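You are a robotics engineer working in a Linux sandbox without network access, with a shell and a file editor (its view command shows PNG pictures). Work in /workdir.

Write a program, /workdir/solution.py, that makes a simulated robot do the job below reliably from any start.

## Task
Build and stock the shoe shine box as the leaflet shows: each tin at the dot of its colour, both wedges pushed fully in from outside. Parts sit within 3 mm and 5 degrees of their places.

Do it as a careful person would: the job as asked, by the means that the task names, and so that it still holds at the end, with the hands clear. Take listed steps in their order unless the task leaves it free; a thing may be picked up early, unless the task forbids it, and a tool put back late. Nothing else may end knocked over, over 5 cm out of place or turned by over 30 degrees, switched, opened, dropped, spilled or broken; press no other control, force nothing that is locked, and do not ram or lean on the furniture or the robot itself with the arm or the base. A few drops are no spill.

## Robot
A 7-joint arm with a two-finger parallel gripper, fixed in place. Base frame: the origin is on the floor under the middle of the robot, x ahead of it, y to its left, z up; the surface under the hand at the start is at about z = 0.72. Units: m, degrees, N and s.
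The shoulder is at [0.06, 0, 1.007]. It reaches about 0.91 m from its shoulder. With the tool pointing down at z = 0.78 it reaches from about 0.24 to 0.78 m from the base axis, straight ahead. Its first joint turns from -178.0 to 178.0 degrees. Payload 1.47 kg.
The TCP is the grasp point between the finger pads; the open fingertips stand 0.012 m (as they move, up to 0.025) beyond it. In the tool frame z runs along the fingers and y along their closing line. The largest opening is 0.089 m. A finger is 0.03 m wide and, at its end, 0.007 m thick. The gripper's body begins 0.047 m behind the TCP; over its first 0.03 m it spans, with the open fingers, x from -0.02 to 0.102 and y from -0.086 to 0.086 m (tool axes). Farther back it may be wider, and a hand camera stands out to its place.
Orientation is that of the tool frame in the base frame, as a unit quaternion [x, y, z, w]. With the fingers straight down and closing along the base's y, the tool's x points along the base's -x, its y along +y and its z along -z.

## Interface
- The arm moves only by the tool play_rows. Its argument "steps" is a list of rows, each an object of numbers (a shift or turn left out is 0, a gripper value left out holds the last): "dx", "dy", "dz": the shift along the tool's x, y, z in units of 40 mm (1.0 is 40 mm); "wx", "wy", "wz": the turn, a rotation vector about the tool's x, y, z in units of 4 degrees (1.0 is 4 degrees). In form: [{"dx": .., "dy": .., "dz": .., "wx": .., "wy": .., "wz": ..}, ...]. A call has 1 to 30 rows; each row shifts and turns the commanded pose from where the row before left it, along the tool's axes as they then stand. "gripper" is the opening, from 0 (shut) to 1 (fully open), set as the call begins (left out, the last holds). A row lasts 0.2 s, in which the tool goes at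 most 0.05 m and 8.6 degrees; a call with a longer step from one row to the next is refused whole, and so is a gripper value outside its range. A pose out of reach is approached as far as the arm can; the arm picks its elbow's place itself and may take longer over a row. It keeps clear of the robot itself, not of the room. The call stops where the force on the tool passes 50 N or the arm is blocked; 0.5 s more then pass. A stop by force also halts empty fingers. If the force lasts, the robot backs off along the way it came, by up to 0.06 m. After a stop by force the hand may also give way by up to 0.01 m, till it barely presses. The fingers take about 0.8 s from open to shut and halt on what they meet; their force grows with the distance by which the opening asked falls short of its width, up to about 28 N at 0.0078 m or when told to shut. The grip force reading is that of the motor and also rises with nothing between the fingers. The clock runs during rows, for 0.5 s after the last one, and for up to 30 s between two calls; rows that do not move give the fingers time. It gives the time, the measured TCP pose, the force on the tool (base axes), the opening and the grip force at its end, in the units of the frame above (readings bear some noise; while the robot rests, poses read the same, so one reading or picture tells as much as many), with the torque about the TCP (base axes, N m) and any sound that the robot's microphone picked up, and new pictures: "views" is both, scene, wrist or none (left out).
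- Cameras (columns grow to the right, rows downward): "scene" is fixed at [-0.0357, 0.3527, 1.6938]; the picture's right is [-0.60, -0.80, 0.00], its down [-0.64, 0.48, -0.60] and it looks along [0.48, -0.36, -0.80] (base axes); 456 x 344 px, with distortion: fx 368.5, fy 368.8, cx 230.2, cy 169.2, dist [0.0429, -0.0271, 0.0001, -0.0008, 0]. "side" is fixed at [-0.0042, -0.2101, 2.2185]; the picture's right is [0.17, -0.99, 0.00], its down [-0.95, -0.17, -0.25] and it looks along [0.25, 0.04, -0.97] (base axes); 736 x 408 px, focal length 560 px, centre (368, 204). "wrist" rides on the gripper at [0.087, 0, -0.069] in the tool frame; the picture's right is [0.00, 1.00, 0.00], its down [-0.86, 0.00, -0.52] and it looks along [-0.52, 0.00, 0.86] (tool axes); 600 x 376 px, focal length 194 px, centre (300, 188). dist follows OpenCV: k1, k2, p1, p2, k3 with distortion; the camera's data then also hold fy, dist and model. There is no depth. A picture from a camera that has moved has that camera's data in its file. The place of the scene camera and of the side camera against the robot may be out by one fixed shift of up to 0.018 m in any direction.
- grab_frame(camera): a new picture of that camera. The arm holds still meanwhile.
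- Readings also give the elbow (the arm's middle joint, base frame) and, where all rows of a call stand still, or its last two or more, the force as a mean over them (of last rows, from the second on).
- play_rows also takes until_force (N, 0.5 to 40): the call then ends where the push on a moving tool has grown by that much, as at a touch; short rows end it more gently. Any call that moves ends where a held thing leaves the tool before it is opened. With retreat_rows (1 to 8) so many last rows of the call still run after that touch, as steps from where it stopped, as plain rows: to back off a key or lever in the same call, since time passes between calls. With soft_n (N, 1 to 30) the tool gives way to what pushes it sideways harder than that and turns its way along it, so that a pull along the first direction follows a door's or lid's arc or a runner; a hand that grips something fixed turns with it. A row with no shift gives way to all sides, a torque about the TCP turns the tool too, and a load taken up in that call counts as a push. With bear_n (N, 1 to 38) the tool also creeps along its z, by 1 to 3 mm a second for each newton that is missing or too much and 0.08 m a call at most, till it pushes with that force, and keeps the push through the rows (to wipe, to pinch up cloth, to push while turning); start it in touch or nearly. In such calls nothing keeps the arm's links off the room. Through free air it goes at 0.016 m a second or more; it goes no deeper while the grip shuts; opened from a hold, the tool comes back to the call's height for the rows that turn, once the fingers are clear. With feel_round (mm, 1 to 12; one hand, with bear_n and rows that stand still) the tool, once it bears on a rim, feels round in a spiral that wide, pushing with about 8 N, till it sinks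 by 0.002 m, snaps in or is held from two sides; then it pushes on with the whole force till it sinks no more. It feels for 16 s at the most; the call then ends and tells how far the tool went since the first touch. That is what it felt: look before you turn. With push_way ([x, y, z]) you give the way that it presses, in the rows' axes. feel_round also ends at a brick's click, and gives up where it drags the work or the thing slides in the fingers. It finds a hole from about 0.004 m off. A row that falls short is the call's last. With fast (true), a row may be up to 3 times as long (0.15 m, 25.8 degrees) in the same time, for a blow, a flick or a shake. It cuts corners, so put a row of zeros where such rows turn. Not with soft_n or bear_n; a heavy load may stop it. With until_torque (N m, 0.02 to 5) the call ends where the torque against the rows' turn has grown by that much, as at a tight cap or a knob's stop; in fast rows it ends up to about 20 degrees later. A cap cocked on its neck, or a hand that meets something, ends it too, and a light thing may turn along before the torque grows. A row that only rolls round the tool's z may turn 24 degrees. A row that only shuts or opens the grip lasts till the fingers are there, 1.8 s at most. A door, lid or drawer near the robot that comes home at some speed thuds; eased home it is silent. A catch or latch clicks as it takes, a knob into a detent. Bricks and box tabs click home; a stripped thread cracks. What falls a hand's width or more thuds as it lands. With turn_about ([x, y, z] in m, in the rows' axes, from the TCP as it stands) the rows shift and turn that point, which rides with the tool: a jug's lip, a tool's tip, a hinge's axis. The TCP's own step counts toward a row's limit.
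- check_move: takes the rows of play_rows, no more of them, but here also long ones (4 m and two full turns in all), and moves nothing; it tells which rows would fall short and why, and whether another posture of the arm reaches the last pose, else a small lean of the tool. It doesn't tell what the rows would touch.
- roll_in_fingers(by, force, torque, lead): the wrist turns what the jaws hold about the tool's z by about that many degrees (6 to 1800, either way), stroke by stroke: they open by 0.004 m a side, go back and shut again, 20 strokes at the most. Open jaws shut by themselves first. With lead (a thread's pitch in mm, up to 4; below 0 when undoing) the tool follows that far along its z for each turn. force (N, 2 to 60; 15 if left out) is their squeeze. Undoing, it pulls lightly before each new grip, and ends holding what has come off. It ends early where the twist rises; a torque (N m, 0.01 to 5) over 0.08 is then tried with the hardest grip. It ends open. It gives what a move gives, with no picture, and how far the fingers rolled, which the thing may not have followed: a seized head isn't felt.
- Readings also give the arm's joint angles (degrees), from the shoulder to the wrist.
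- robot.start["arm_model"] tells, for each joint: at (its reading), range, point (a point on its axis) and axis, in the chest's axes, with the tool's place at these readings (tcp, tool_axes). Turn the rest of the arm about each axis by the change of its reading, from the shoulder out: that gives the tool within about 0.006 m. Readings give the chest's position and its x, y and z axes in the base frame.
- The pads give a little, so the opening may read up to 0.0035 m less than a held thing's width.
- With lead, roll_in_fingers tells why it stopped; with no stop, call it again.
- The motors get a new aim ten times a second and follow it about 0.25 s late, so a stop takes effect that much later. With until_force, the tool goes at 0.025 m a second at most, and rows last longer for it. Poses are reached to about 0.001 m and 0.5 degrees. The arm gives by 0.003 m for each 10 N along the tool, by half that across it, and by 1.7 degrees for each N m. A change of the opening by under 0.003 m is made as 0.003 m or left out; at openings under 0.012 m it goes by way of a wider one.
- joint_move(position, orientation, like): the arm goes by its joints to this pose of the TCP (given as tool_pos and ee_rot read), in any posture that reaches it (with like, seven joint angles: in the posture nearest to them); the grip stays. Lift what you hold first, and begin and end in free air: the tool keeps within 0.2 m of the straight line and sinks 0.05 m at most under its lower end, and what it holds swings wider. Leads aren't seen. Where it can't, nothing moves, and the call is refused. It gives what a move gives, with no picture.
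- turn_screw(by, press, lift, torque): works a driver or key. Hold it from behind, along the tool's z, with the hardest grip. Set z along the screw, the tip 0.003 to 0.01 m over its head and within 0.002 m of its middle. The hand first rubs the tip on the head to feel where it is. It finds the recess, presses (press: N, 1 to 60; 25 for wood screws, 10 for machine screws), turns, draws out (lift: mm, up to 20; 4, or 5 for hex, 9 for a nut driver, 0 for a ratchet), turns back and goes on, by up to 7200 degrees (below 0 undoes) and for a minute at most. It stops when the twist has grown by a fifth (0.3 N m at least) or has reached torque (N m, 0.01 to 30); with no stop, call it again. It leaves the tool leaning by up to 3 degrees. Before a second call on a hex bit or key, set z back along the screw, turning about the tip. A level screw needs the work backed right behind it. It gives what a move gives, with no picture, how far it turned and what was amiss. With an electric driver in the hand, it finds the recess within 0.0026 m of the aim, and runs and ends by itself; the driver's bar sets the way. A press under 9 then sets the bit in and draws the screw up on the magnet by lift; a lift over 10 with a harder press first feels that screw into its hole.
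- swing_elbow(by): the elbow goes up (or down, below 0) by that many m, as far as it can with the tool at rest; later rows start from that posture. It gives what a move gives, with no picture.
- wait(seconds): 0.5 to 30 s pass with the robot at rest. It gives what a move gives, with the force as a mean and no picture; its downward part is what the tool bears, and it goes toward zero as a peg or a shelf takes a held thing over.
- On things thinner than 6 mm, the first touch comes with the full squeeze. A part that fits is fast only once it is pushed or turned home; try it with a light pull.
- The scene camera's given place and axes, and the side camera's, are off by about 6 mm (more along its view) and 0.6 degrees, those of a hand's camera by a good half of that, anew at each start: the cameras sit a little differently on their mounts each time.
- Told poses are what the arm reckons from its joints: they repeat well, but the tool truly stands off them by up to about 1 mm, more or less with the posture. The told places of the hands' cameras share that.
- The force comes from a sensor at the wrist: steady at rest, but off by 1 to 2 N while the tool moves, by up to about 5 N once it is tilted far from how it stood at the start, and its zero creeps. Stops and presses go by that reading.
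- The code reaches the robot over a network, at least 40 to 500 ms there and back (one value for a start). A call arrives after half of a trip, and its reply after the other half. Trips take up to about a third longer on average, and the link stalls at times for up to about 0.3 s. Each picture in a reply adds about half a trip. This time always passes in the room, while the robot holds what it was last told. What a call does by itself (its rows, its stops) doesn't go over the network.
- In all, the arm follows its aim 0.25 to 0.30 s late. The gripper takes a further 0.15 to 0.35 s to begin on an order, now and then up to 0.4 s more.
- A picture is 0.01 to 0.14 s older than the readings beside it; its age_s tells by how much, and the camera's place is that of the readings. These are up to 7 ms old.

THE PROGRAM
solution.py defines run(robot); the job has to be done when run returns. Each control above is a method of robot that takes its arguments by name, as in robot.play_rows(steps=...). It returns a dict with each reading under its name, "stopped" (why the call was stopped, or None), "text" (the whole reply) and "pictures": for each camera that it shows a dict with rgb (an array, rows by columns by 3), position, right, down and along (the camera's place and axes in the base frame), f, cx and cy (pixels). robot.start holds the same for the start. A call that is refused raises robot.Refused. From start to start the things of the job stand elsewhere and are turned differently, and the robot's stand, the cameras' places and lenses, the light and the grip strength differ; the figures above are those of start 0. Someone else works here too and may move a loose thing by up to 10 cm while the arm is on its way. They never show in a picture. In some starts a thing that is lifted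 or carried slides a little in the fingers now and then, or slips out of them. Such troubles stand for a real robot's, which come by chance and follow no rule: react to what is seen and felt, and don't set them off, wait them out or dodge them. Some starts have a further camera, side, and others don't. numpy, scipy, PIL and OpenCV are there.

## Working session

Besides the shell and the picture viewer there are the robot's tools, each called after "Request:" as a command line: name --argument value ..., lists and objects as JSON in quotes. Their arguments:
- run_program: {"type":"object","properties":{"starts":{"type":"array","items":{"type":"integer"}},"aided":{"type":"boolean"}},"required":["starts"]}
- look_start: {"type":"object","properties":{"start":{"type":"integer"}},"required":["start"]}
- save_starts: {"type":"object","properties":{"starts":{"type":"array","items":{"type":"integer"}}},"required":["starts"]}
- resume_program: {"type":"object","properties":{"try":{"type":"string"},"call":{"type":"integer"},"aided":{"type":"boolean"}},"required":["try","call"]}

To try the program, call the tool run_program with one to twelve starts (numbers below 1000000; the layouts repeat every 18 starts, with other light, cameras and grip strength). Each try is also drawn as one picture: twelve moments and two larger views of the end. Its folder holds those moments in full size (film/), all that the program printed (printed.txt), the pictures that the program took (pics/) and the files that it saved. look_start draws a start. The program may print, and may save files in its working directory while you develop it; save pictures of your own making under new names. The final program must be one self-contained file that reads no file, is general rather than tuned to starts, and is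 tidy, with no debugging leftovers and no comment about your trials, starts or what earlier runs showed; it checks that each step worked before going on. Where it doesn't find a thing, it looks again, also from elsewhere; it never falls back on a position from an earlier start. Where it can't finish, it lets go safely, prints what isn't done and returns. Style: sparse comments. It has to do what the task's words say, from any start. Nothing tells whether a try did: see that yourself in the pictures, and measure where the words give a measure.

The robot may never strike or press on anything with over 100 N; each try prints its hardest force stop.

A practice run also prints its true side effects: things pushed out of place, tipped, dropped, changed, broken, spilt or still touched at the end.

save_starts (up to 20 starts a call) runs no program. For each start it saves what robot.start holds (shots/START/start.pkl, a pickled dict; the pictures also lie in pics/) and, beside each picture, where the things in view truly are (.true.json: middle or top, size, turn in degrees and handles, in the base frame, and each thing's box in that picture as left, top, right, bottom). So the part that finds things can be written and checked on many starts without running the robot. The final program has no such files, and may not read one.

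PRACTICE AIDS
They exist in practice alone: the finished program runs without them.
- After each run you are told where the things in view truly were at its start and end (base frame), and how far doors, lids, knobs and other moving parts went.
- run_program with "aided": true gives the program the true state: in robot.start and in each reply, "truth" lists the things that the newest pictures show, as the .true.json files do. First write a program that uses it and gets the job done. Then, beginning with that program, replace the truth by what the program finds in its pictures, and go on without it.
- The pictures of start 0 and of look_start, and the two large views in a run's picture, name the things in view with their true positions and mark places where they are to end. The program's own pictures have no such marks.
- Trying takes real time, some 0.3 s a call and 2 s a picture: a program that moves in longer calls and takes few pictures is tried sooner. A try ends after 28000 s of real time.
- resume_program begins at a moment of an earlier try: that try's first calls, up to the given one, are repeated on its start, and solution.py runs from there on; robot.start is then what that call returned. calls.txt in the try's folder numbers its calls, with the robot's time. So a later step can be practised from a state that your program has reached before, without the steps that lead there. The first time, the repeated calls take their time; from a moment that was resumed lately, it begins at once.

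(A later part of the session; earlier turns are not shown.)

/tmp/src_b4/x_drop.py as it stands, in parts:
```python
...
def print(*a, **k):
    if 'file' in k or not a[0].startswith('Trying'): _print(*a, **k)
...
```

```bash
cd /workdir && cat src/e_move.py src/f_scene.py
```

```text
DOWN = pose(axes=np.diag([1, -1, -1]))
ROOM = 0.02


def outward(point):
    return unit((point - SHOULDER) * (1, 1, 0))


class Mover(Arm):
    """Moves the hand, and what it holds, clear of the bodies that it knows. Sideways it moves only over the floor."""

    def __init__(self, robot):
        super().__init__(robot)
        self.fixtures, self.parts = [Body("column", COLUMN, np.eye(4))], []

    def standing(self, *apart_from):
        return [b for b in self.parts if b.T is not None and b is not self.held and b not in apart_from]

    def load(self, tool):
        return [Body("load", self.held.shape, tool @ self.hold)] if self.held else []

    def room(self, joints, limit):
        """The free distance around the hand, its load and the forearm, up to the limit."""
        tool = tool_at(joints)
        movers = [Body("hand", hand_shape(self.opening), tool), forearm_at(tool, joints)] + self.load(tool)
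        for a, b in itertools.product(movers, self.standing() + self.fixtures + [self.floor]):
            limit = a.gap(b, limit)
        return limit

    def over(self, tool):
        """The lowest pose above this one from which the hand is free to move off."""
        tools = [shift(z=rise) @ tool for rise in np.arange(0, 0.3, 0.01)]
        for higher, joints in zip(tools, postures(tools)):
            if not np.isnan(joints[0]):
                tool = higher
                if self.room(joints, ROOM) >= ROOM:
                    break
        return tool

    def clear_way(self, stops, room):
        """Whether the way through these postures keeps off things, and off refused postures, as far as its two ends allow."""
        way = []
        for a, b in zip(stops, stops[1:]):
            way += list(np.linspace(a, b, int(np.radians(np.abs(b - a)) @ (0.6, 0.5, 0.3, 0.4, 0.2, 0.3, 0.15) / 0.025) + 2))
        for off in (np.abs(way - joints).max(1) for joints in self.refused):
            if off.min() < 0.9 * min(15, off[0], off[-1]):
                return False
        ends = [(tool_at(q)[:3, 3], self.room(q, room)) for q in (way[0], way[-1])]
        for joints in way[len(way) // 2::4] + way:
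            place = tool_at(joints)[:3, 3]
            need = min([room] + [free - 2 * MM + 0.1 * np.linalg.norm(place - end) for end, free in ends])
            if self.room(joints, need) < need:
                return False
        return True

    @staticmethod
    def raised(tool, height):
        inward = -outward(tool[:3, 3])
        steps = sorted(np.arange(-0.1, 0.3, 0.02), key=abs)
        joints = postures([pose(s * inward + max(0, height - tool[2, 3]) * Z) @ tool for s in steps])
        return [q for q in joints if not np.isnan(q[0])][:1]

    def detours(self, goal, end):
        yield []
        for rise in (0.03, 0.07, 0.12, 0.18, 0.25, 0.32):
            height = max(self.tool[2, 3], goal[2, 3]) + rise
            first, second = self.raised(self.tool, height), self.raised(goal, height)
            yield from (first, second, first + second)
        first, second = ([np.array([q[0], 0, q[2], 90, 0, 90, q[6]])] for q in (self.joints, end))
        yield from (first, second, first + second)

    def route(self, goal):
        end = postures(goal)[0]
        if np.isnan(end[0]):
            raise Trouble("the pose is out of reach")
        for room in (0.025, 0.018, 0.012, 0.008):
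            for by_way_of in self.detours(goal, end):
                if self.clear_way([self.joints] + by_way_of + [end], room):
                    return by_way_of + [end]
        raise Trouble("there is no free way")

    def travel(self, goal):
        for stop in self.route(goal):
            legs = int((np.abs(stop - self.joints) / (55, 90, 90, 90, 70, 90, 120)).max()) + 1
            for joints in np.linspace(self.joints, stop, legs + 1)[1:]:
                self.swing(joints)

    def rise(self):
        self.slide(self.over(self.aim))

    def creep(self, goal, slack=0.0):
        if not self.slide(goal, until_force=6) and np.linalg.norm((goal - self.tool)[:3, 3]) > slack:
            raise Trouble("the hand met something on its way")

    def vantages(self, target, distance, yaw):
        """Tool poses that show the target, best first. At yaw, the camera's side of the hand is to point."""
        out = outward(target)
        sight = CAMERA[:3, 3] + distance * unit(np.array([-0.25, 0, 1]))
        choices = itertools.product((0, 20, -20, 45, -45, 75, -75, 110, -110, 180), (0, 12, -12, 24, 36, 48), (0, 0.05, 0.1))
        choices = sorted(choices, key=lambda c: abs(c[0]) / 2 + abs(c[1]) + 400 * c[2])
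        tools = np.array([pose(target) @ turn(np.cross(out, Z), lean) @ turn(Z, yaw + aside) @ DOWN @ pose(-sight - back * Z)
                          for aside, lean, back in choices])
        return (T for T, q in zip(tools, postures(tools)) if not np.isnan(q[0]) and self.room(q, ROOM) >= ROOM)

    def look_at(self, target, distance, yaws):
        """Views of the target from those of these sides that the hand can get to."""
        views = []
        for yaw in yaws:
            for tool in itertools.islice(self.vantages(target, distance, yaw), 1):
                self.travel(tool)
                views.append(self.look())
        return views


# ---------------------------------------------------------------- finding things

Guess = namedtuple("Guess", "merit T")


def ranked(guesses):
    return sorted(guesses, key=lambda guess: -guess.merit)


def distinct(guesses, points, spacing):
    """The guesses, best first, in which these points of the part lie elsewhere than in any better one."""
    kept = []
    for guess in ranked(guesses):
        if all(np.abs(apply(guess.T, points) - apply(other.T, points)).max() > spacing for other in kept):
            kept.append(guess)
    return kept


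class Bench(Mover):
    """Keeps track of what lies where. frame is at the middle of the plate's top, with its x away from the robot."""
    REGION = (-0.24, 0.26), (-0.68, 0.52)
    PLAIN, FOUND, SURE, LIKELY, GONE = 0.72, 0.58, 0.5, 0.38, 0.12

    def __init__(self, robot):
        super().__init__(robot)
        self.plate, self.frame = Part("base plate", Kind(PLATE, [])), shift(z=TABLE_HEIGHT - TABLE.bounds[1, 2])
        self.plate.seated, self.cradles, self.supports = True, [], []
        self.sides = itertools.cycle((0, 50, -50))

    @property
    def floor(self):
        """What may stand about unseen; it is as high as a panel while one of them is not found."""
        if not self.supports:
            return Body("floor", ANYWHERE, shift(z=TABLE_HEIGHT))
        found = sum(part.kind is PANEL_KIND and part.T is not None for part in self.parts)
        return Body("floor", STRAYS if found == 2 else UNSEEN, self.frame)

    def ground(self, x, y):
        """The height of the plate, the mat or the table, against the plate's top."""
        low, high = MAT.bounds
        inside = np.minimum(np.minimum(x - low[0], high[0] - x), high[1] - np.abs(y))
        off_plate = (np.abs(x) > PLATE.bounds[1, 0]) | (np.abs(y) > PLATE.bounds[1, 1])
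        return off_plate * (low[2] + (high[2] - low[2]) * np.clip(0.5 + inside / 0.03, 0, 1))

    def hiding(self, body):
        return self.standing(body) + self.cradles + (self.load(self.tool) if body is not self.held else [])

    def judge(self, body, T, views, loose, reaches=(6, 4, 2.5, 2), axes=None):
        """Fits the body near T. Returns how well the pictures then bear it out, and its pose."""
        others = self.hiding(body)
        views, _ = best_views(body.shape, T, views, others)
        T, quality = fit(body.shape, T, views, loose, others, reaches, self.frame[:3, :3] if axes is None else axes)
        return quality * min(1, colour_fit(body.shape, T, views, others) / 0.33), T

    def favourite(self, body, starts, *options):
        """Judges the body from each start, a pose with a handicap. Returns the result that wins."""
        fits = [self.judge(body, T, *options) for T, _ in starts]
        self.merits = np.array([f[0] for f in fits])  #D
        return fits[np.argmax([merit - handicap for (merit, _), (_, handicap) in zip(fits, starts)])]

    def plausibility(self, part, T):
        """How well a loose part can lie so: borne by other things, and inside none but a hole or a cradle of its kind."""
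        body, others = Body(part.name, part.shape, T), self.standing(part, self.plate)
        if any(np.linalg.norm(body.centre - other.centre) < 0.012 for other in others):
            return 0
        own = [c for c in self.cradles if c.shape is part.kind.cradle]
        gaps = {b: body.gap(b, 0.006) for b in others + self.supports + self.cradles + [self.plate]}
        near, points = [b for b in gaps if gaps[b] < 0.006], apply(T, part.shape.probes)
        local = apply(inv(self.plate.T), points)
        in_hole = ((local[:, None, :2] > HOLES[:, 0]) & (local[:, None, :2] < HOLES[:, 1])).all(2).any(1)
        held_up = any(gaps[b] < -0.004 for b in own) or (local[in_hole, 2] < -0.004).any()
        gaps[self.plate] = PLATE.distance(local[~in_hole]).min(initial=0)
        depth = max(-gap - 0.004 * (b in others) for b, gap in gaps.items() if b not in own)
        if held_up:
            borne = True
        elif len(near) == 1 and near[0] not in others + self.cradles:
            borne = part.kind.odds(T)
        else:
            touching = points[np.any([b.shape.distance(apply(inv(b.T), points)) < 0.007 for b in near] + [0 * in_hole], axis=0)]
            base = np.float32((touching - body.centre)[:, :2] / MM)
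            borne = len(base) and cv2.pointPolygonTest(cv2.convexHull(base), (0, 0), True) > -6
        return np.clip(1.6 - depth / 0.006, 0, 1) * (1 if borne else 0.7)

    def weigh(self, part, T, views, loose=(6, 6, 4, 5, 5, 6)):
        """Judges a guess at a loose part. It counts for less if the views show little of it."""
        others = self.hiding(part)
        views, shown = best_views(part.shape, T, views, others)
        merit, T = self.judge(part, T, views, loose) if views else (0, T)
        merit *= min(1, 0.5 + 0.22 * shown) * 0.85 ** part.misses_at(T) * bristle_fit(part.shape, T, views, others)
        return Guess(merit * (part.kind.odds(T) or 0.88) * self.plausibility(part, T), T)

    def search(self, part, scan, rests, count):
        """Guesses at the part, if it lies in one of these ways."""
        peaks = [Guess(score * 0.9 ** rank, T) for rest, period, _ in rests for rank, (score, T)
                 in enumerate(scan.candidates(part.shape, rest, period, 6, self.standing(part)))]
        return [self.weigh(part, T, scan.views) for _, T in ranked(peaks)[:count]]

    def vary(self, part, guesses, count, views, changes):
        """Adds new fits that begin from the best guesses, changed about the part's middle."""
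        middle = pose(part.shape.centre)
        return guesses + [self.weigh(part, T @ middle @ change @ inv(middle), views, (5, 5, 5, 7, 7, 7))
                          for _, T in distinct(guesses, part.shape.bounds, 0.005)[:count] for change in changes(T)]

    def guesses(self, part, scan):
        return [guess for rest in part.kind.rests for guess in self.vary(
            part, self.search(part, scan, [rest], 6), 2, scan.views, lambda T: (AS_IS, turn(T[2, :3], 180)))]

    def choose(self, part, guesses, views):
        """The best guess. A part that seems to stand nearly upright is taken to do so, unless the pictures clearly say otherwise."""
        merit, T = best = ranked([Guess(0, None)] + guesses)[0]
        if merit and angle(T[:3, 2], Z) < 25:
            middle = pose(apply(T, part.shape.centre))
            straight = middle @ turn(unit(np.cross(T[:3, 2], Z)), angle(T[:3, 2], Z)) @ inv(middle) @ T
            other = self.weigh(part, straight, views, (4, 4, 4, 0.2, 0.2, 4))
            if other.merit > merit - 0.08:
                return Guess(max(merit, other.merit), other.T)
        return best

    def guess_near(self, part, views, place, reach):
        """The best guess around a place. If the part isn't plainly at rest, it may lean on other things."""
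        def shakes(size, count):
            return lambda _: [twist(size * MM * np.repeat((1, 1.5 / part.shape.radius), 3) * rng.normal(size=6)) for _ in range(count)]

        region, rng = [(middle - reach, middle + reach) for middle in apply(inv(self.frame), place)[:2]], np.random.default_rng(0)
        found = self.guesses(part, Scan(views, self.frame, *region, self.ground))
        if self.choose(part, found, views).merit < self.PLAIN:
            pitch = np.clip(part.shape.radius / 18, 0.0025, 0.0045)
            flat = Scan(views, self.frame, *region, lambda x, y: 0 * x + TABLE.bounds[1, 2], pitch)
            found = self.vary(part, found, 3, views, shakes(5, 10)) + self.search(part, flat, part.kind.leans, 100)
            found = self.vary(part, found, 4, views, lambda _: [turn(X, a) for a in (90, 180, 270)] + [turn(Y, 180), turn(Z, 180)])
            for size in (5, 4, 3, 5, 4, 3, 3, 2):
                found = self.vary(part, found, 4, views, shakes(size, 6))
        return self.choose(part, found, views)

    def spot_plate(self, view):
        scan = Scan([view], self.frame, (0, 0.85), (-0.7, 0.7), lambda x, y: 0 * x)
        found = [Guess(*self.judge(self.plate, T @ turn(Z, yaw), [view], (15, 15, 10, 1, 1, 4), (8, 5, 3, 2)))
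                 for _, T in scan.candidates(PLATE, AS_IS, 360, 4) for yaw in (0, 180)]
        log('plate', [round(f[0], 2) for f in found])  #D
        return ranked(found + [Guess(0, None)])[0]

    def find_plate(self):
        """Finds the plate and fits the camera's mount on it. Returns the views that show it."""
        bearing = heading(outward(self.tool[:3, 3]))
        for aside in (0, 35, -35, 70, -70, 15, -15):
            self.travel(pose(SHOULDER) @ turn(Z, bearing + aside) @ shift(0.42, 0, 0.08) @ turn(Y, -15) @ DOWN)
            View.mount, view = AS_IS, self.look()
            merit, T = self.spot_plate(view)
            if merit > self.SURE:
                self.settle(T)
                views = self.look_at(T[:3, 3], 0.26, heading(self.frame[:3, 0]) + np.array([-110, -40, 40, 110]))
                if self.fit_mount(view, views) > self.FOUND:
                    return views
        raise Trouble("the base plate was not found")

    def settle(self, T):
        """Takes T as the plate's pose, and puts the furniture around it."""
        self.plate.T = T
        self.frame = pose(T[:3, 3]) @ turn(Z, heading(T[:3, 0] * np.sign(T[:3, 0] @ outward(T[:3, 3]))))
        self.supports = [Body("support", shape, self.frame) for shape in (MAT, TABLE, CORNER_STOPS)]
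        self.fixtures[1:] = self.supports + [Body("leaflets", LEAFLETS, self.frame)]

    def fit_mount(self, first, views):
        """Fits the plate, as the first view shows it, and the camera's mount together. Returns how well."""
        View.pine = pine_colour(self.plate.T, [first] + views)
        seen, fits = inv(first.T) @ self.plate.T, []
        for x, y in itertools.product((0, -0.008, 0.008), repeat=2):
            View.mount = shift(x, y)
            T, merit = fit(PLATE, first.T @ seen, views, (8, 8, 8, 0.3, 0.3, 3, 5, 5, 6, 0.4, 0.4, 0.4), reaches=(12, 8, 5, 3))
            fits.append((merit, T, View.mount))
        _, T, View.mount = max(fits, key=lambda f: f[0])
        T, merit = fit(PLATE, T, views, (5, 5, 5, 0.3, 0.3, 2, 4, 4, 4, 0.4, 0.4, 0.4), reaches=(4, 2.5, 2, 2))
        log('mount', np.array([f[0] for f in fits]), round(merit, 2), show(T), show(View.mount))  #D
        self.settle(T)
        return merit

    def touch_plate(self, views):
        """Fixes the plate's height, and with it the mount's, by touch."""
        T = self.plate.T
        spot = pose(apply(T, (0.07, 0.015, 0))) @ turn(Z, heading(outward(T[:3, 3]))) @ DOWN @ shift(z=-finger_reach(0))
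        self.grip(0)
        self.travel(self.over(spot))
        above = self.aim
        self.slide(shift(z=0.03) @ spot)
        touched = not self.slide(shift(z=-0.018) @ spot, 0.003, until_force=3)
        lower = spot[2, 3] - self.tool[2, 3]
        self.slide(above)
        self.grip(FULL_OPENING)
        if touched and abs(lower) < 0.017:
            View.mount = pose(lower * CAMERA[2, :3]) @ View.mount
            T, _ = fit(PLATE, shift(z=-lower) @ T, views, (5, 5, 0.01, 0.1, 0.1, 2, 4, 4, 4, 0.4, 0.4, 0.4), reaches=(4, 2.5, 2, 2))
        log('calibrated', touched, lower * 1e3, show(T), show(View.mount))  #D
        self.settle(T)

    def sweep(self, views=()):
        """Looks over the whole bench, each time from another side."""
        spots = [(0.11, 0.33), (-0.05, 0.33), (-0.05, 0.12), (0.11, 0.12), (0.11, -0.12), (-0.05, -0.12),
                 (-0.05, -0.32), (0.11, -0.32), (0.11, -0.5), (-0.05, -0.5)]
        yaw, views = heading(self.frame[:3, 0]) + next(self.sides), list(views)
        for x, y in spots:
            views += self.look_at(apply(self.frame, (x, y, -0.02)), 0.28, [yaw])
        return Scan(views or [self.look()], self.frame, *self.REGION, self.ground)

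    def identify(self, parts, scan):
        for part in parts:
            part.merit, part.T = self.choose(part, self.guesses(part, scan), scan.views)
            if part.T is not None and part.merit < self.LIKELY:
                part.lose()

    def survey(self, parts):
        """Finds the plate and these parts. Returns the colours of the dots."""
        if RESUME: return restore(self, parts)  #D
        views = self.find_plate()
        self.touch_plate(views)
        dots = self.read_dots(views)
        self.parts, self.cradles = [self.plate] + parts, [Body("cradle", BAR_RESTS, self.frame)]
        self.identify(parts, self.sweep(views))
        log('found', np.array([p.merit for p in parts]), dots)  #D
        for part in parts:
            if part.T is not None and (part.merit < self.SURE or (part.kind in BRUSH_KINDS.values() and not part.upright)):
                part.lose()
                self.look_for(part)
        self.regain()
        self.cradles += [Body("cradle", p.kind.cradle, p.T) for p in self.standing() if p.kind.cradle and p.upright]
        return dots

    def read_dots(self, views):
        """The colours of the dots beside the tin slots."""
        seen = []
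        for _, y in TIN_SLOTS:
            seen.append(colour_at(apply(self.plate.T, MM * slab(ring(2, DOT_X, y, 8), [0])), views))
        log('dots', np.array([[likeness(s, c) for c in TINS] for s in seen]))  #D
        return max(itertools.permutations(TINS), key=lambda order: sum(np.log(likeness(s, c) + 1e-6) for s, c in zip(seen, order)))

    def recheck(self, views, near, within, least):
        """Loses the loose parts around a place that these views no longer bear out."""
        for part in self.standing():
            skin = apply(part.T, part.shape.skin[::5])
            if not part.seated and np.linalg.norm((part.centre - near)[:2]) < within:
                clear = [view for view in views if view.shows(skin, self.hiding(part)).mean() > 0.8]
                if clear:
                    merit, T = self.judge(part, part.T, clear, (2, 2, 1, 1, 1, 2))
                    if merit < 0.3: log('  recheck', part.name, round(merit, 2), show(inv(part.T) @ T))  #D
                    if merit < least or (merit > self.LIKELY and apart(T, part.T, part.shape.centre)[0] > 0.005):
                        log('recheck loses', part.name, merit)  #D
                        part.lose()

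    def look_round(self, place, distance):
        below = np.r_[place[:2], self.frame[2, 3]]
        return self.look_at(below, distance, heading(self.frame[:3, 0]) + np.array([-70, 0, 70])) or [self.look()]

    def look_closer(self, part, guess, views):
        log('  lead', part.name, round(guess.merit, 2), show(inv(self.frame) @ guess.T))  #D
        place = apply(guess.T, part.shape.centre)
        return self.guess_near(part, views + self.look_round(place, 0.2), place, part.shape.radius + 0.04)

    def sightings(self, part):
        """Guesses at a lost part: around its last place, then over the whole bench."""
        if part.last_place is not None:
            views = self.look_round(part.last_place, 0.25)
            self.recheck(views, part.last_place, 0.2, 0.3)
            guess = self.guess_near(part, views, part.last_place, max(0.2, part.shape.radius + 0.1))
            yield self.look_closer(part, guess, views) if self.GONE < guess.merit < self.PLAIN else guess
        scan = self.sweep()
        for guess in distinct(self.guesses(part, scan), part.shape.centre, 0.04)[:3]:
            yield self.look_closer(part, guess, scan.views)

    def look_for(self, part):
        best = Guess(self.LIKELY, None)
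        for guess in self.sightings(part):
            best = ranked([best, guess])[0]
            if best.merit > self.FOUND:
                break
        part.merit, part.T, part.last_place = *best, None
        log('sought', part.name, round(part.merit, 2), part.T is not None and show(inv(self.frame) @ part.T))  #D

    def regain(self):
        """Looks for whatever has gone from its place, so that the hand does not run into it."""
        for part in self.parts * 2:
            if part.T is None and part.last_place is not None:
                self.look_for(part)
```

```bash
cd /workdir && cat src/g_grasp.py
```

```text
# ---------------------------------------------------------------- planning grips

# The tool's pose is given in the part's frame after the spin. The fingers may shut by slack more than the width.
Grip = namedtuple("Grip", "spin tool width slack")
# With no stop, the part goes to its seat.
Move = namedtuple("Move", "grip stop spin")


def remoteness(points):
    return np.abs(np.linalg.norm((points - SHOULDER)[..., :2], axis=-1) - 0.48)


def holds(part):
    """Tool poses in reach, square to the part or not, in which the pads get hold of it, with their widths; firmest first."""
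    skin, normals = apply(part.T, part.shape.skin) - part.centre, part.shape.normal @ part.T[:3, :3].T
    found = []
    for yaw, lean, roll in itertools.product(range(0, 180, 12), range(-48, 49, 12), range(-24, 25, 12)):
        axes = (turn(Z, yaw) @ turn(Y, lean) @ turn(X, roll) @ DOWN)[:3, :3]
        local, facing = skin @ axes, np.outer((-1, 1), normals @ axes[:, 1]).clip(0, 1) ** 6
        for aside, depth in itertools.product(np.linspace(-1, 1, 21) * (part.shape.radius + 0.008), (0.004, 0.007, 0.012, 0.02)):
            under = np.abs(local[:, 0] - aside) < 0.0155
            tip = local[under, 2].min(initial=1) + depth
            between = under & (local[:, 2] < tip)
            if between.any():
                points = local[between]
                sides = np.array([[points[:, 1].min()], [points[:, 1].max()]])
                touch = facing[:, between] * np.exp(-np.abs(points[:, 1] - sides) / 0.004) + 1e-9
                area, width = touch.sum(1).min() * part.shape.grain ** 2, np.ptp(sides)
                skew = angle(np.diff(touch @ points / touch.sum(1, keepdims=True), axis=0)[0], Y)
                if area > 20 * MM ** 2 and 0.006 < width < 0.075 and skew < 25:
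                    tool = pose(part.centre, axes) @ shift(aside, sides.mean(), tip - finger_reach(width))
                    cost = (skew / 15) ** 2 + (lean / 45) ** 2 + min(2, (aside / 0.03) ** 2) + abs(aside) / 0.05 - np.log(min(area, 250 * MM ** 2))
                    found += [(cost, tool @ turn(Z, side), width) for side in (0, 180)]
    found.sort(key=lambda hold: hold[0])
    return [hold[1:] for hold, joints in zip(found, postures([hold[1] for hold in found])) if not np.isnan(joints[0])]


class Site:
    """A pose in which a part lies or is to lie, and the grips with which the hand can take it or leave it there.

    The part comes in along way, over the length run. The fingers open by play.
    """
    BACK = 0.04

    def __init__(self, bench, part, T, way=-Z, run=0.0, play=PLAY):
        self.bench, self.part, self.T, self.way, self.run, self.play, self.tried = bench, part, T, way, run, play, {}
        self.obstacles = bench.standing(part) + bench.cradles + bench.fixtures
        self.tools = T @ part.kind.spins[:, None] @ part.kind.grips[0]
        reach = finger_reach(part.kind.grips[1])
        across, level, down = np.moveaxis(np.abs(self.tools[..., 2, :3]), -1, 0)
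        lowest = self.tools[..., 2, 3] - reach * down - 0.0155 * across - part.kind.grips[1] / 2 * level
        housing = self.tools[..., 2, 3] + 0.047 * down - 0.05 * level - 0.02 * across
        fair = (self.tools[..., 2, 2] < 0.05) & (lowest > Body("", part.shape, T).bottom - 0.008) & (housing > TABLE_HEIGHT + 0.01)
        joints = postures(self.tools[fair])
        strain = np.maximum(0, 1 - np.minimum(joints - JOINT_LIMITS[:, 0], JOINT_LIMITS[:, 1] - joints)[:, [1, 3, 5, 6]] / 20)
        lean = np.degrees(np.arccos(down[fair].clip(0, 1)))
        cost = ((lean / 34) ** 2 + (np.maximum(0, lean - 55) / 10) ** 2 + (level[fair] / 0.25) ** 2 + (strain ** 2).sum(1)
                + np.abs(joints[:, 6]) / 400 + np.abs(joints[:, 4]) / 200)
        self.costs = np.full(fair.shape, np.inf)
        self.costs[fair] = np.nan_to_num(cost, nan=np.inf)
        self.least = self.costs.min(0)

    def room(self, tool, width, limit=0.005):
        """The free distance around the hand on its ways in and out, up to the limit; none if out of reach."""
        def narrowed(limit, *movers):
            for a, b in itertools.product(movers, self.obstacles):
                limit = a.gap(b, limit) if limit > MM else 0
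            return limit

        limit = narrowed(limit, *(Body("hand", hand_shape(width + wider), tool) for wider in (self.play, 0)))
        if limit > MM:
            ends = [tool @ shift(z=-self.BACK), pose(-self.run * self.way) @ tool]
            joints = postures([tool] + [shift(z=rise) @ T for T in ends for rise in (0, 0.06, 0.12)])
            if np.isnan(joints).any() or np.ptp(joints, axis=0).max() > 60:
                return 0
            limit = min(limit, narrowed(0.015, forearm_at(tool, joints[0])) - 0.01)
            limit = narrowed(limit, *(Body("hand", hand_shape(width + self.play), T) for T in ends + [(tool + ends[0]) / 2]))
        return limit

    def best(self, grip):
        """The least cost of that grip here, and the spin of the part that has it."""
        if grip not in self.tried:
            self.tried[grip] = np.inf, None
            for spin in np.argsort(self.costs[:, grip])[:10]:
                if self.costs[spin, grip] < self.tried[grip][0]:
                    self.bench.effort += 1
                    room = self.room(self.tools[spin, grip], self.part.kind.grips[1][grip])
                    cost = self.costs[spin, grip] + ((0.005 - room) / 0.003) ** 2
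                    if room > 1.2 * MM and cost < self.tried[grip][0]:
                        self.tried[grip] = cost, self.part.kind.spins[spin]
            self.least[grip] = self.tried[grip][0]
        return self.tried[grip]

    def move_to(self, goal, grip):
        tools, widths, _ = self.part.kind.grips
        return Move(Grip(self.best(grip)[1], tools[grip], widths[grip], 0.004), None if goal.run else goal.T, goal.best(grip)[1])


class Planner(Bench):
    """Finds a grip that takes a part to its seat, or to a free spot from which another grip does."""
    effort = 0

    def pair(self, start, goal, effort):
        """The best grip for both sites and its cost, as far as that many tries tell."""
        kind, best, last = start.part.kind, (np.inf, None), self.effort + effort
        bounds = start.least + goal.least + kind.grips[2]
        for grip in np.argsort(bounds).tolist():
            if bounds[grip] >= best[0] or self.effort > last:
                break
            if not kind.admits(grip):
                start.least[grip] = goal.least[grip] = np.inf
            elif start.best(grip)[0] < np.inf:
                cost = start.best(grip)[0] + goal.best(grip)[0] + kind.grips[2][grip]
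                best = min(best, (cost, grip), key=lambda c: c[0])
        return best

    def openness(self, part, points):
        """How far the points are from the other things, as seen from above."""
        taken = np.vstack([apply(b.T, b.shape.probes) for b in self.standing(part) + self.cradles])
        return KDTree(taken[:, :2]).query(points[..., :2])[0]

    def stops(self, part, rests, count=3):
        """Poses on free spots of the mat in which the part stays where it is put."""
        (x0, y0, _), (x1, y1, height) = MAT.bounds
        xs, ys = np.arange(x0 + 0.01, x1 - 0.005, 0.01), np.arange(y0 + 0.01, y1 - 0.005, 0.01)
        spots = box(xs, ys, [height])
        places = apply(self.frame, spots)
        free = self.openness(part, places).reshape(len(xs), len(ys))
        remote = remoteness(places) + 0.3 * np.linalg.norm(places - part.centre, axis=1)
        for rest, period, _ in rests:
            for yaw in range(0, period, 30):
                T = turn(Z, yaw) @ rest
                cells = np.round(apply(T, part.shape.probes)[:, :2] / 0.01).astype(int)
                middle = np.abs(cells).max(0)
                footprint = np.zeros(2 * middle + 1, bool)
                footprint[tuple((cells + middle).T)] = True
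                clear = ndimage.minimum_filter(free, footprint=footprint, mode="constant").ravel()
                merit = np.where(clear > 0.018, np.minimum(clear, 0.09) - 0.2 * remote, -np.inf)
                for _ in range(count):
                    if merit.max() > -np.inf:
                        spot = spots[merit.argmax()]
                        merit[np.linalg.norm(spots - spot, axis=1) < 0.09] = -np.inf
                        yield self.frame @ pose(spot) @ T

    def perches(self, part):
        bodies = [Body(part.name, part.shape, self.plate.T @ perch) for perch in part.kind.perches]
        return [body.T for body in bodies if all(body.gap(other, 0) > -0.002 for other in self.standing(part))]

    def plan_aside(self, part, ghosts):
        """If the part would be hard to take with these bodies in place, a move that gets it out of their way."""
        def shut_in(T):
            site = Site(self, part, T)
            site.obstacles += ghosts
            return site

        here = shut_in(part.T)
        cost = self.pair(here, here, 300)[0]
        if cost > 8:
            start = Site(self, part, part.T)
            beside = [pose(d * self.frame[:3, 0]) @ part.T for d in (0.013, 0.02)] if part.kind is BAR_KIND else []
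            for places in (beside, self.stops(part, part.kind.steady[:1])):
                moves = [(*self.pair(start, goal, 60), goal) for goal in map(shut_in, places)]
                least, grip, goal = min(moves + [(np.inf, None, None)], key=lambda move: move[0])
                log('aside', part.name, cost, least, len(moves))  #D
                if least < 8:
                    break
            if least < cost - 3:
                return start.move_to(goal, grip)
        return None

    def plan(self, part, seat):
        """The first move on the cheapest way to the seat; None if there is no way."""
        start = Site(self, part, part.T)
        sites = [start, seat]
        direct = self.pair(start, seat, 600)
        if direct[0] > 8:
            sites += [Site(self, part, T) for T in [*self.stops(part, part.kind.steady), *self.perches(part)]]
        costs = np.array([[(a.least + b.least + part.kind.grips[2]).min() + 2 for b in sites] for a in sites])
        costs[0, 1], grips = direct[0] + 2, {(0, 1): direct[1]}
        last = self.effort + 8000
        while self.effort < last:
            lengths, before = dijkstra(costs, indices=0, return_predecessors=True)
            if lengths[1] == np.inf:
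                break
            way = [1]
            while way[0]:
                way.insert(0, int(before[way[0]]))
            untried = [move for move in zip(way, way[1:]) if move not in grips]
            if not untried:
                log('plan', part.name, way, round(lengths[1], 2), 'effort', self.effort - last + 8000, len(sites))  #D
                return start.move_to(sites[way[1]], grips[0, way[1]])
            (a, b), self.effort = untried[0], self.effort + 1
            cost, grips[a, b] = self.pair(sites[a], sites[b], 150)
            costs[a, b] = cost + 2
            costs = self.raise_bounds(costs, sites, grips, (a, b))
        return None

    @staticmethod
    def raise_bounds(costs, sites, grips, changed):
        for i in changed:
            for j, other in enumerate(sites):
                bound = (sites[i].least + other.least + other.part.kind.grips[2]).min() + 2
                for move in {(i, j), (j, i)} - set(grips):
                    costs[move] = bound
        return costs

    def plan_rescue(self, part):
        """A move by whatever hold the pads can get: into the open, and as near to a steady rest as the hand can turn the part."""
        kind, here = part.kind, Site(self, part, part.T)
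        grips = [Grip(AS_IS, inv(part.T) @ tool, width, width - 0.003) for tool, width in holds(part)]
        tools = np.reshape([grip.tool for grip in grips], (-1, 4, 4))

        @lru_cache(None)
        def free(i):
            return here.room(part.T @ tools[i], grips[i].width) > 1.2 * MM and kind.clears(tools[i], grips[i].width)

        rests = [rest for rest, *_ in kind.steady] + [kind.tipped(rest, part.T) for rest, *_ in kind.steady]
        rests += [kind.resting(pose(axes=(inv(self.frame) @ part.T)[:3, :3]), 0)]
        choices = [sorted(self.stops(part, [(rest, 360, 1)]), key=lambda T: -self.openness(part, apply(T, part.shape.corners)).min())
                   for rest in rests] + [[T] for T in self.perches(part)]
        for stops in filter(None, choices):
            spin = max(kind.spins, key=lambda spin: stops[0][2, :3] @ spin[:3, :3] @ part.T[2, :3])
            _, level, down = (stops[0] @ spin @ tools)[:, 2, :3].T
            for i in itertools.islice(filter(free, np.flatnonzero((down < -0.55) & (np.abs(level) < 0.5))), 60):
                for T in stops:
                    if here.room(T @ spin @ tools[i], grips[i].width) > 2 * MM:
                        return Move(grips[i], T, spin)
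        return None
```

```bash
cd /workdir && cat src/h_job.py
```

```text
# ---------------------------------------------------------------- the job

class Seat:
    """Where one of some like parts belongs: at a pose in the anchor's frame, reached along way over the length run.

    push is the force with which it is pressed home.
    """

    def __init__(self, choices, anchor, place, yaw, run, push, way=-Z):
        self.name, self.choices, self.anchor, self.part, self.put_off = choices[0].name, choices, anchor, None, 0
        self.local, self.run, self.push, self.local_way = pose(MM * np.array(place)) @ turn(Z, yaw), run * MM, push, way

    @property
    def T(self):
        return self.anchor.part.T @ self.local

    @property
    def way(self):
        return self.anchor.part.T[:3, :3] @ self.local_way

    @property
    def sideways(self):
        return not self.local_way[2]

    def holds(self, T):
        distance, degrees = apart(T, self.T, self.part.shape.centre)
        return distance < 0.0026 and degrees < 4.5


def spiral(count, along, across):
    """Offsets that fill an ellipse from its middle outward."""
    return [pose(np.sqrt(k) * (np.cos(2.4 * k) * along + np.sin(2.4 * k) * across)) for k in range(count)]


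class Job(Planner):
    HOVER, TRIES = 0.008, 7

    def __init__(self, robot):
        super().__init__(robot)
        self.steps, self.origin = [], None

    def prepare(self):
        tins = {c: Part(f"{c} tin", kind) for c, kind in TIN_KINDS.items()}
        brushes = {c: Part(f"{c} brush", BRUSH_KINDS[c]) for c in ("red", "beige", "black")}
        bar, footrest, dauber = Part("top bar", BAR_KIND), Part("footrest", FOOTREST_KIND), Part("dauber", DAUBER_KIND)
        slats, panels, bottles, wedges = ([Part(name, kind), Part(name, kind)] for name, kind in (
            ("slat", SLAT_KIND), ("end panel", PANEL_KIND), ("bottle", BOTTLE_KIND), ("wedge", WEDGE_KIND)))
        dots = self.survey([bar, *slats, *panels, footrest, Part("bowl", BOWL_KIND), *brushes.values(), *bottles,
                            *list(tins.values())[::-1], dauber, *wedges])
        base = Seat([self.plate], None, (0, 0, 0), 0, 0, 0)
        base.part = self.plate
        ends = [Seat(panels, base, (0, y, -DEPTH), yaw, DEPTH, 12) for y, yaw in ((SPAN, 0), (-SPAN, 180))]
        top = Seat([bar], base, (0, 0, 119 - DEPTH), 90, 36, 8)
        self.steps = [
            [Seat([tins[c]], base, (x, y, 28 - DEPTH), 0, DEPTH, 10) for c, (x, y) in zip(dots, TIN_SLOTS)],
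            [Seat([brushes[c]], base, (x, y, -DEPTH), 90, DEPTH, 5) for c, (x, y) in POCKETS.items()]
            + [Seat(bottles, base, (x, y, -DEPTH), 0, DEPTH, 12) for x, y in BOTTLE_HOLES]
            + [Seat([dauber], base, (*DAUBER_HOLE, -DEPTH), 0, DEPTH, 6)],
            ends,
            [Seat(slats, base, (x, 0, 36 - DEPTH), 90, 34, 8) for x in (72, -72)],
            [top],
            [Seat(wedges, end, (0, -1.3, 131), -90, 31, 6, -Y) for end in ends],
            [Seat([footrest], top, (0, 0, 12), 180, 10, 8)]]
        self.dots = dots  #D
        for s, i in zip(sum(self.steps, []), RESUME['seats'] if RESUME else []): s.part = i and self.parts[i]  #D

    def confirm(self, part, views):
        """Takes a new look at the part that is to be picked, and refines its pose."""
        views.append(self.look())
        starts = [(part.T @ shift(x), x and 0.06) for x in (0, -0.0045, 0.0045)]  # a fit may settle between ribs or tufts
        merit, T = self.favourite(part, starts, views[-1:], (3, 3, 0.5, 1, 1, 3))
        log('  confirm', round(merit, 2), show(inv(part.T) @ T), self.merits)  #D
        if merit < (0.08 if part.misses_at(T) else 0.17) or all(apart(T, start, part.shape.centre)[0] > 0.004 for start, _ in starts):
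            part.miss()
            raise Trouble(f"the {part.name} is not where it was")
        part.T = self.judge(part, T, views, (1, 1, 0.3, 0.3, 0.3, 1), (3, 2, 2))[1]

    def take(self, part, grip):
        spin, tool, width, slack = grip
        back, views = spin @ tool @ shift(z=-Site.BACK), []
        log('take', part.name, 'grip', show(tool), 'tilt', round(angle((part.T @ spin @ tool)[:3, 2], -Z)), 't', self.reply['time_s'])  #D
        self.grip(width + PLAY)
        self.travel(self.over(part.T @ back))
        self.confirm(part, views)
        known = self.standing()
        self.recheck(views, part.centre, 0.18, self.GONE)
        if self.standing() != known:
            raise Trouble(f"something near the {part.name} has moved")
        self.creep(part.T @ back)
        self.confirm(part, views)
        self.creep(part.T @ spin @ tool, 0.0025)
        self.grip(0)
        if not width - slack < self.opening < width + 0.004:
            log('  gripped', self.opening, self.force)  #D
            self.grip(width + PLAY)
            self.slide(part.T @ back)
            part.miss()
            raise Trouble(f"the fingers missed the {part.name}")
        off = inv(self.tool) @ part.T @ spin @ tool
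        self.held, self.width, self.origin = part, width, (part.T, spin)
        self.hold = twist(np.r_[off[:3, 3] * (1, 0, 1), rotvec(off) * (0, 1, 0)]) @ inv(tool)
        if not self.slide(shift(z=0.015) @ self.aim, 0.005, until_force=15):
            self.release(PLAY)
            part.miss()
            raise Trouble(f"the {part.name} is caught")
        part.misses.clear()
        self.rise()

    def gauge(self, view, doubt=1):
        """Looks whether the held part has slid out along the fingers or turned in them, and how it sits now."""
        part, tool = self.held, view.hand.T
        loose = (0.5 * doubt, 0.3, 0.7, 0.15, 0.5 * doubt ** 2, 0.15)
        starts = [(tool @ shift(z=slid) @ self.hold, slid and 0.1 + 10 * slid) for slid in np.linspace(0, 0.012, 5)]
        starts += [(tool @ turn(Y, degrees) @ self.hold, 0.1) for degrees in (-6, 6) if doubt > 1]
        _, T = self.favourite(part, starts, [view], loose, (3 * doubt, 3, 2), tool[:3, :3])
        log('  gauge', self.merits, show(inv(tool) @ T @ inv(self.hold)), 'SLID' * int(_ != self.merits[0]))  #D
        dump(self, 'gauge', part, tool @ self.hold, view)  #D
        self.hold = inv(tool) @ T

    def locate(self, anchor, views, doubt=1):
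        """Refines the pose of a part that others go onto. A panel may lean."""
        lean = 0.5 if anchor.kind is PANEL_KIND else 0.05
        loose = doubt * np.array((0.7, 0.7, 0.3, lean, 0.05, 0.15))
        merit, T = self.judge(anchor, anchor.T, views, loose, (4 * doubt, 4, 2.5, 2))
        log('  anchor', round(merit, 2), show(inv(anchor.T) @ T))  #D
        if merit > self.LIKELY:
            anchor.T = T

    def sight(self, seat, doubt=1):
        view = self.look()
        self.gauge(view, doubt - 0.5 * (self.held.kind is PANEL_KIND))  # a panel's edges are easily taken for the plate's
        self.locate(seat.anchor.part, [view], doubt)

    def back_off(self):
        self.slide(self.aim @ shift(z=-Site.BACK), 0.01)
        self.rise()

    def release(self, play):
        part = self.held
        part.T, self.held = self.tool @ self.hold, None
        self.grip(self.width + play)
        self.back_off()

    def put_down(self, T, spin, doubt=1):
        part = self.held
        self.travel(self.over(T @ spin @ inv(self.hold)))
        self.gauge(self.look(), doubt)
        tool = T @ spin @ inv(self.hold)
        self.slide(shift(z=0.015) @ tool, until_force=6)
        self.slide(shift(z=-0.008) @ tool, 0.002, until_force=3)
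        log('  put down', show(inv(T @ spin) @ self.tool @ self.hold))  #D
        self.release(PLAY)
        merit, part.T = self.judge(part, T, [self.look()], (5, 5, 1, 4, 4, 6), (10, 6, 4, 2.5, 2))
        log('  lies', round(merit, 2), show(inv(T) @ part.T))  #D
        if merit < self.SURE:
            part.lose()

    def short_of(self, tool, way):
        return (tool - self.tool)[:3, 3] @ way

    def press(self, seat, home):
        """Lowers the held part into its seat. While it lands on the rim, it is tried again a little aside.

        A part that has slid unseen reaches the bottom up to 7 mm early.
        """
        across = unit((seat.T[:3, 1] if abs(home[2, 1]) > 0.7 else home[:3, 1]) * (1, 1, 0))
        jams = 0
        for aside in spiral(20, 0.85 * MM * np.cross(across, Z), 0.45 * MM * across):
            above, below = (shift(z=z) @ aside @ home for z in (seat.run + self.HOVER, -0.013))
            self.slide(above)
            self.slide(below, 0.0015, until_force=4)
            log('  peck', 1e3 * (self.tool - home)[:3, 3], '' if self.stopped else 'free', end='')  #D
            if self.stopped and self.short_of(home, -Z) < 0.88 * seat.run:
                self.slide(below, 0.001, until_force=seat.push)
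                log(' push', 1e3 * (self.tool - home)[:3, 3], end='')  #D
            log('')  #D
            if self.short_of(home, -Z) < 0.007:
                return True
            jams += self.short_of(home, -Z) < 0.65 * seat.run
            self.slide(shift(z=above[2, 3] - self.aim[2, 3]) @ self.aim, 0.006)
            self.recentre()
            if jams == 5:
                break
        return False

    def shove(self, seat, home, past):
        """Pushes a wedge up to its head. That makes the panel sway, so the hand then eases back with it."""
        self.slide(pose(past * seat.way) @ home, 0.0015, until_force=seat.push)
        log('  shove', 1e3 * (self.tool - home)[:3, 3] @ seat.T[:3, :3], self.stopped is not None, self.force @ seat.T[:3, :3])  #D
        return self.short_of(home, seat.way) < 0.002 and self.slide(home, 0.0006)

    def drive(self, seat, home):
        """Feels for the top bar with the held wedge, and slides it along that into the panel."""
        outside = pose(-seat.run * seat.way)
        if not self.slide(shift(z=-0.008) @ outside @ home, 0.001, until_force=3):
            log('  touch', 1e3 * (self.tool - home)[2, 3])  #D
            home = shift(z=self.tool[2, 3] - home[2, 3] + 0.0005) @ home
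        for aside in (0, 1.5, -1.5):
            beside = pose(aside * MM * np.cross(seat.way, Z)) @ home
            self.slide(outside @ beside, 0.004)
            if self.shove(seat, beside, 0.002):
                return True
            self.slide(outside @ beside, 0.002)
            self.recentre()
        self.slide(shift(z=self.HOVER) @ self.aim)
        return False

    def insert(self, seat, spin):
        def home():
            return seat.T @ spin @ inv(self.hold)

        def hover():
            return pose(self.HOVER * Z - seat.run * seat.way) @ home()

        part = self.held
        self.travel(self.over(hover()))
        self.sight(seat)
        self.slide(shift(z=self.aim[2, 3] - hover()[2, 3]) @ hover())
        self.creep(hover(), 0.007)
        for doubt in (1, 3):
            self.sight(seat, doubt)
            if (self.drive if seat.sideways else self.press)(seat, home()):
                self.release(LET_GO)
                part.T, part.seated, seat.part = seat.T, True, part
                return self.review([seat])
        raise Trouble(f"the {seat.name} does not go in")

    def nudge(self, seat, past):
        """Pushes a wedge that stands out with the shut fingertips."""
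        homes = [seat.T @ shift(WEDGE.bounds[0, 0] - 0.0155, 0, 0.005 + finger_reach(0)) @ turn(Z, yaw) @ DOWN for yaw in (0, 180)]
        home = homes[np.argmin(np.nan_to_num(np.abs(postures(homes)[:, 6]), nan=np.inf))]
        outside = pose(-seat.run * seat.way) @ home
        self.grip(0)
        self.travel(self.over(outside))
        self.creep(outside)
        self.shove(seat, home, past)
        self.slide(pose(-0.01 * seat.way) @ self.aim, 0.002)
        self.rise()

    def find_at(self, seat, views):
        """How well the views show the part of a seat, its pose, and whether they leave a doubt that it sits."""
        part = seat.part
        if seat.sideways:
            self.locate(seat.anchor.part, views)
        kept = self.judge(part, seat.T, views, (0.7, 0.7, 0.7, 0.5, 0.5, 0.5), (3, 2.5, 2))
        best = max((self.judge(part, pose(-out * seat.way) @ seat.T, views, (2, 2, 2, 3, 3, 3), (5, 3, 2))
                    for out in np.arange(0, seat.run, 0.004)), key=lambda c: c[0])
        log('  review', part.name, len(views), round(kept[0], 2), show(inv(seat.T) @ kept[1]), round(best[0], 2), show(inv(seat.T) @ best[1]))  #D
        dump(self, 'seated', part, seat.T, views[-1])  #D
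        merit, T = best if best[0] > kept[0] + 0.12 else kept
        return merit, T, merit < self.SURE or not seat.holds(T) or (best[0] > merit and not seat.holds(best[1]))

    def inspect(self, seat, views):
        merit, T, doubtful = self.find_at(seat, views)
        if doubtful:
            views += self.look_at(apply(seat.T, seat.part.shape.centre), 0.2, heading(self.frame[:3, 0]) + np.array([-60, 60]))
            merit, T, _ = self.find_at(seat, views)
        return merit, T

    def review(self, seats):
        """Checks by sight that the parts sit in these seats. Those that don't count as loose again."""
        views = [self.look()]
        for seat in seats:
            part, (merit, T) = seat.part, self.inspect(seat, views)
            for past in (0.003, 0.006, 0.012) if seat.sideways else ():
                if merit > self.LIKELY and (seat.T - T)[:3, 3] @ seat.way > 0.0012:
                    self.nudge(seat, past)
                    views = [self.look()]
                    merit, T = self.inspect(seat, views)
            if merit < 0.2 or not seat.holds(T):
                part.T, part.seated, seat.part = T, False, None
                if merit < self.SURE:
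                    part.lose()
                raise Trouble(f"the {seat.name} does not sit in its place")

    def relocate(self, part, move):
        self.take(part, move.grip)
        self.put_down(move.stop, move.spin)
        self.regain()

    def fill(self, seat):
        loose = [part for part in seat.choices if not part.seated]
        part = min(loose, key=lambda p: np.inf if p.T is None else np.linalg.norm(p.centre - seat.T[:3, 3]) + (not p.upright))
        for attempt in range(6):
            if part.T is None:
                self.look_for(part)
            if part.T is None:
                raise Trouble(f"the {part.name} was not found")
            move = self.plan(part, Site(self, part, seat.T, seat.way, seat.run + 0.004, LET_GO))
            if not move and seat.put_off and not attempt:
                move = self.plan_rescue(part)
                log('rescue', part.name, bool(move))  #D
            if not move:
                break
            if move.stop is None:
                self.take(part, move.grip)
                return self.insert(seat, move.spin)
            self.relocate(part, move)
        seat.put_off += 1
        raise Trouble(f"no grip gets the {part.name} to its place")

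    def make_way(self, step):
        """Moves aside the parts of later steps that this one would shut in."""
        ghosts = [Body(seat.name, seat.choices[0].shape, seat.T) for seat in step]
        later = self.steps[self.steps.index(step) + 1:]
        for part in self.standing():
            near = part.T is not None and any(part.gap(ghost, 0.1) < 0.1 for ghost in ghosts)
            if near and not part.seated and any(part in seat.choices for seats in later for seat in seats):
                move = self.plan_aside(part, ghosts)
                if move:
                    self.relocate(part, move)

    def withdraw(self):
        """Lifts the hand clear, and puts what it holds back."""
        try:
            self.slide(shift(z=0.01) @ self.aim, 0.005)
            self.rise()
            if self.held:
                self.put_down(*self.origin, doubt=3)
        except Trouble:
            if self.held:
                self.slide(shift(z=-0.25) @ self.aim, 0.004, until_force=3)
                part = self.held
                self.release(PLAY)
                part.lose()

    def advance(self, step):
        """Fills the step's open seats; one that could not be filled waits for the others."""
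        self.regain()
        if not any(seat.part for seat in step):
            self.make_way(step)
        for seat in sorted(step, key=lambda seat: seat.put_off):
            if seat.part is None:
                keep(self)  #D
                self.fill(seat)
                self.regain()
        keep(self)  #D
        if step[0].sideways and not self.steps[-1][0].part:
            self.nudge(step[0], 0.0008)  # pushing in the second wedge eases the first
        if len(step) > 1:
            self.look_at(np.mean([seat.part.centre for seat in step], axis=0), 0.25, [heading(self.frame[:3, 0])])
            self.review(step)

    def complete(self, step):
        """Works at the step till it is done, or till too much has gone wrong with no further seat filled."""
        troubles = Counter()
        while True:
            try:
                return self.advance(step)
            except Trouble as trouble:
                log("TROUBLE", trouble, self.reply["time_s"], self.robot.n, self.stopped, self.force)  #D
                self.withdraw()
                keep(self)  #D
                open_seats = sum(seat.part is None for seat in step)
                troubles[open_seats] += 1
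                if troubles[open_seats] > self.TRIES + open_seats:
                    raise
                print(f"Trying again: {trouble}.")

    def build(self):
        for step in self.steps:
            if all(seat.part for seat in step): continue  #D
            self.complete(step)
        self.complete(self.steps[-2])  # the footrest may have shaken the wedges


def run(robot):
    robot = Counted(robot)  #D
    job = Job(robot)
    try:
        job.prepare()
        job.build()
        print("The box is built and stocked.")
    except (Trouble, robot.Refused) as trouble:
        missing = [seat.name for step in job.steps for seat in step if seat.part is None]
        print(f"Stopped: {trouble}. Not fitted: {', '.join(missing) or 'nothing' if job.steps else 'everything'}.")
    log('time', job.reply['time_s'], 'cpu', round(time.process_time()))  #D
```

```bash
cd /workdir && python - <<'E'
import cv2,glob,numpy as np
ims=[]
for s in (130,132,133,134,135,136,137,141):
    f=sorted(glob.glob(f'runs/022_start{s}/film/*.png'))[-1]
    i=cv2.imread(f);print(i.shape)
    cv2.putText(i,str(s),(5,20),0,.7,(0,255,255),2)
    ims.append(i)
m=np.vstack([np.hstack(ims[:4]),np.hstack(ims[4:])])
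print(m.shape)
s=1800/m.shape[1]
cv2.imwrite('v/m.png',cv2.resize(m,None,fx=s,fy=s,interpolation=cv2.INTER_AREA) if s<1 else m)
E
for s in 130 132 133 134 135 136 137 141; do echo == $s; grep -E "review footrest|^time" runs/022_start$s/log.txt; done; ls runs/004*/pics | head -20
```

```text
(400, 640, 3)
(400, 640, 3)
(400, 640, 3)
(400, 640, 3)
(400, 640, 3)
(400, 640, 3)
(400, 640, 3)
(400, 640, 3)
(800, 2560, 3)
== 130
  review footrest 1 0.85 (0.3 0.5 0.3 -0.0 -0.2 -0.1) 0.85 (0.4 0.5 0.4 0.1 -0.3 -0.1)
time 1638.7 cpu 304
== 132
  review footrest 1 0.9 (1.0 1.1 0.3 -0.0 -0.1 -0.2) 0.9 (1.0 1.2 0.4 -0.1 -0.1 -0.2)
time 921.9 cpu 86
== 133
  review footrest 1 0.88 (0.2 -0.2 0.1 0.1 -0.2 -0.1) 0.88 (0.3 -0.1 0.2 0.5 -0.4 -0.1)
time 1685.5 cpu 424
== 134
  review footrest 1 0.89 (0.4 -0.2 0.0 0.0 -0.1 -0.3) 0.89 (0.4 -0.1 0.1 0.3 -0.2 -0.3)
time 829.6 cpu 88
== 135
  review footrest 1 0.83 (0.2 0.2 -0.4 0.1 -0.0 0.3) 0.83 (0.2 0.3 -0.5 0.3 -0.1 0.4)
time 943.3 cpu 139
== 136
  review footrest 1 0.91 (0.4 0.3 0.6 0.1 -0.3 0.1) 0.91 (0.5 0.4 0.8 0.3 -0.5 0.1)
time 1202.6 cpu 261
== 137
  review footrest 1 0.76 (0.0 -0.5 0.1 0.0 0.4 0.0) 0.77 (-0.4 -0.5 0.6 0.0 0.7 -0.0)
time 1836.3 cpu 521
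== 141
  review footrest 1 0.8 (-0.2 -0.1 0.3 -0.1 0.1 0.1) 0.81 (-0.9 -0.1 1.1 -0.2 0.5 -0.1)
time 1138.1 cpu 96
000_scene.json
000_scene.png
000_side.json
000_side.png
000_wrist.json
000_wrist.png
004_wrist.json
004_wrist.png
006_wrist.json
006_wrist.png
007_wrist.json
007_wrist.png
009_wrist.json
009_wrist.png
010_wrist.json
010_wrist.png
011_wrist.json
011_wrist.png
012_wrist.json
012_wrist.png
```

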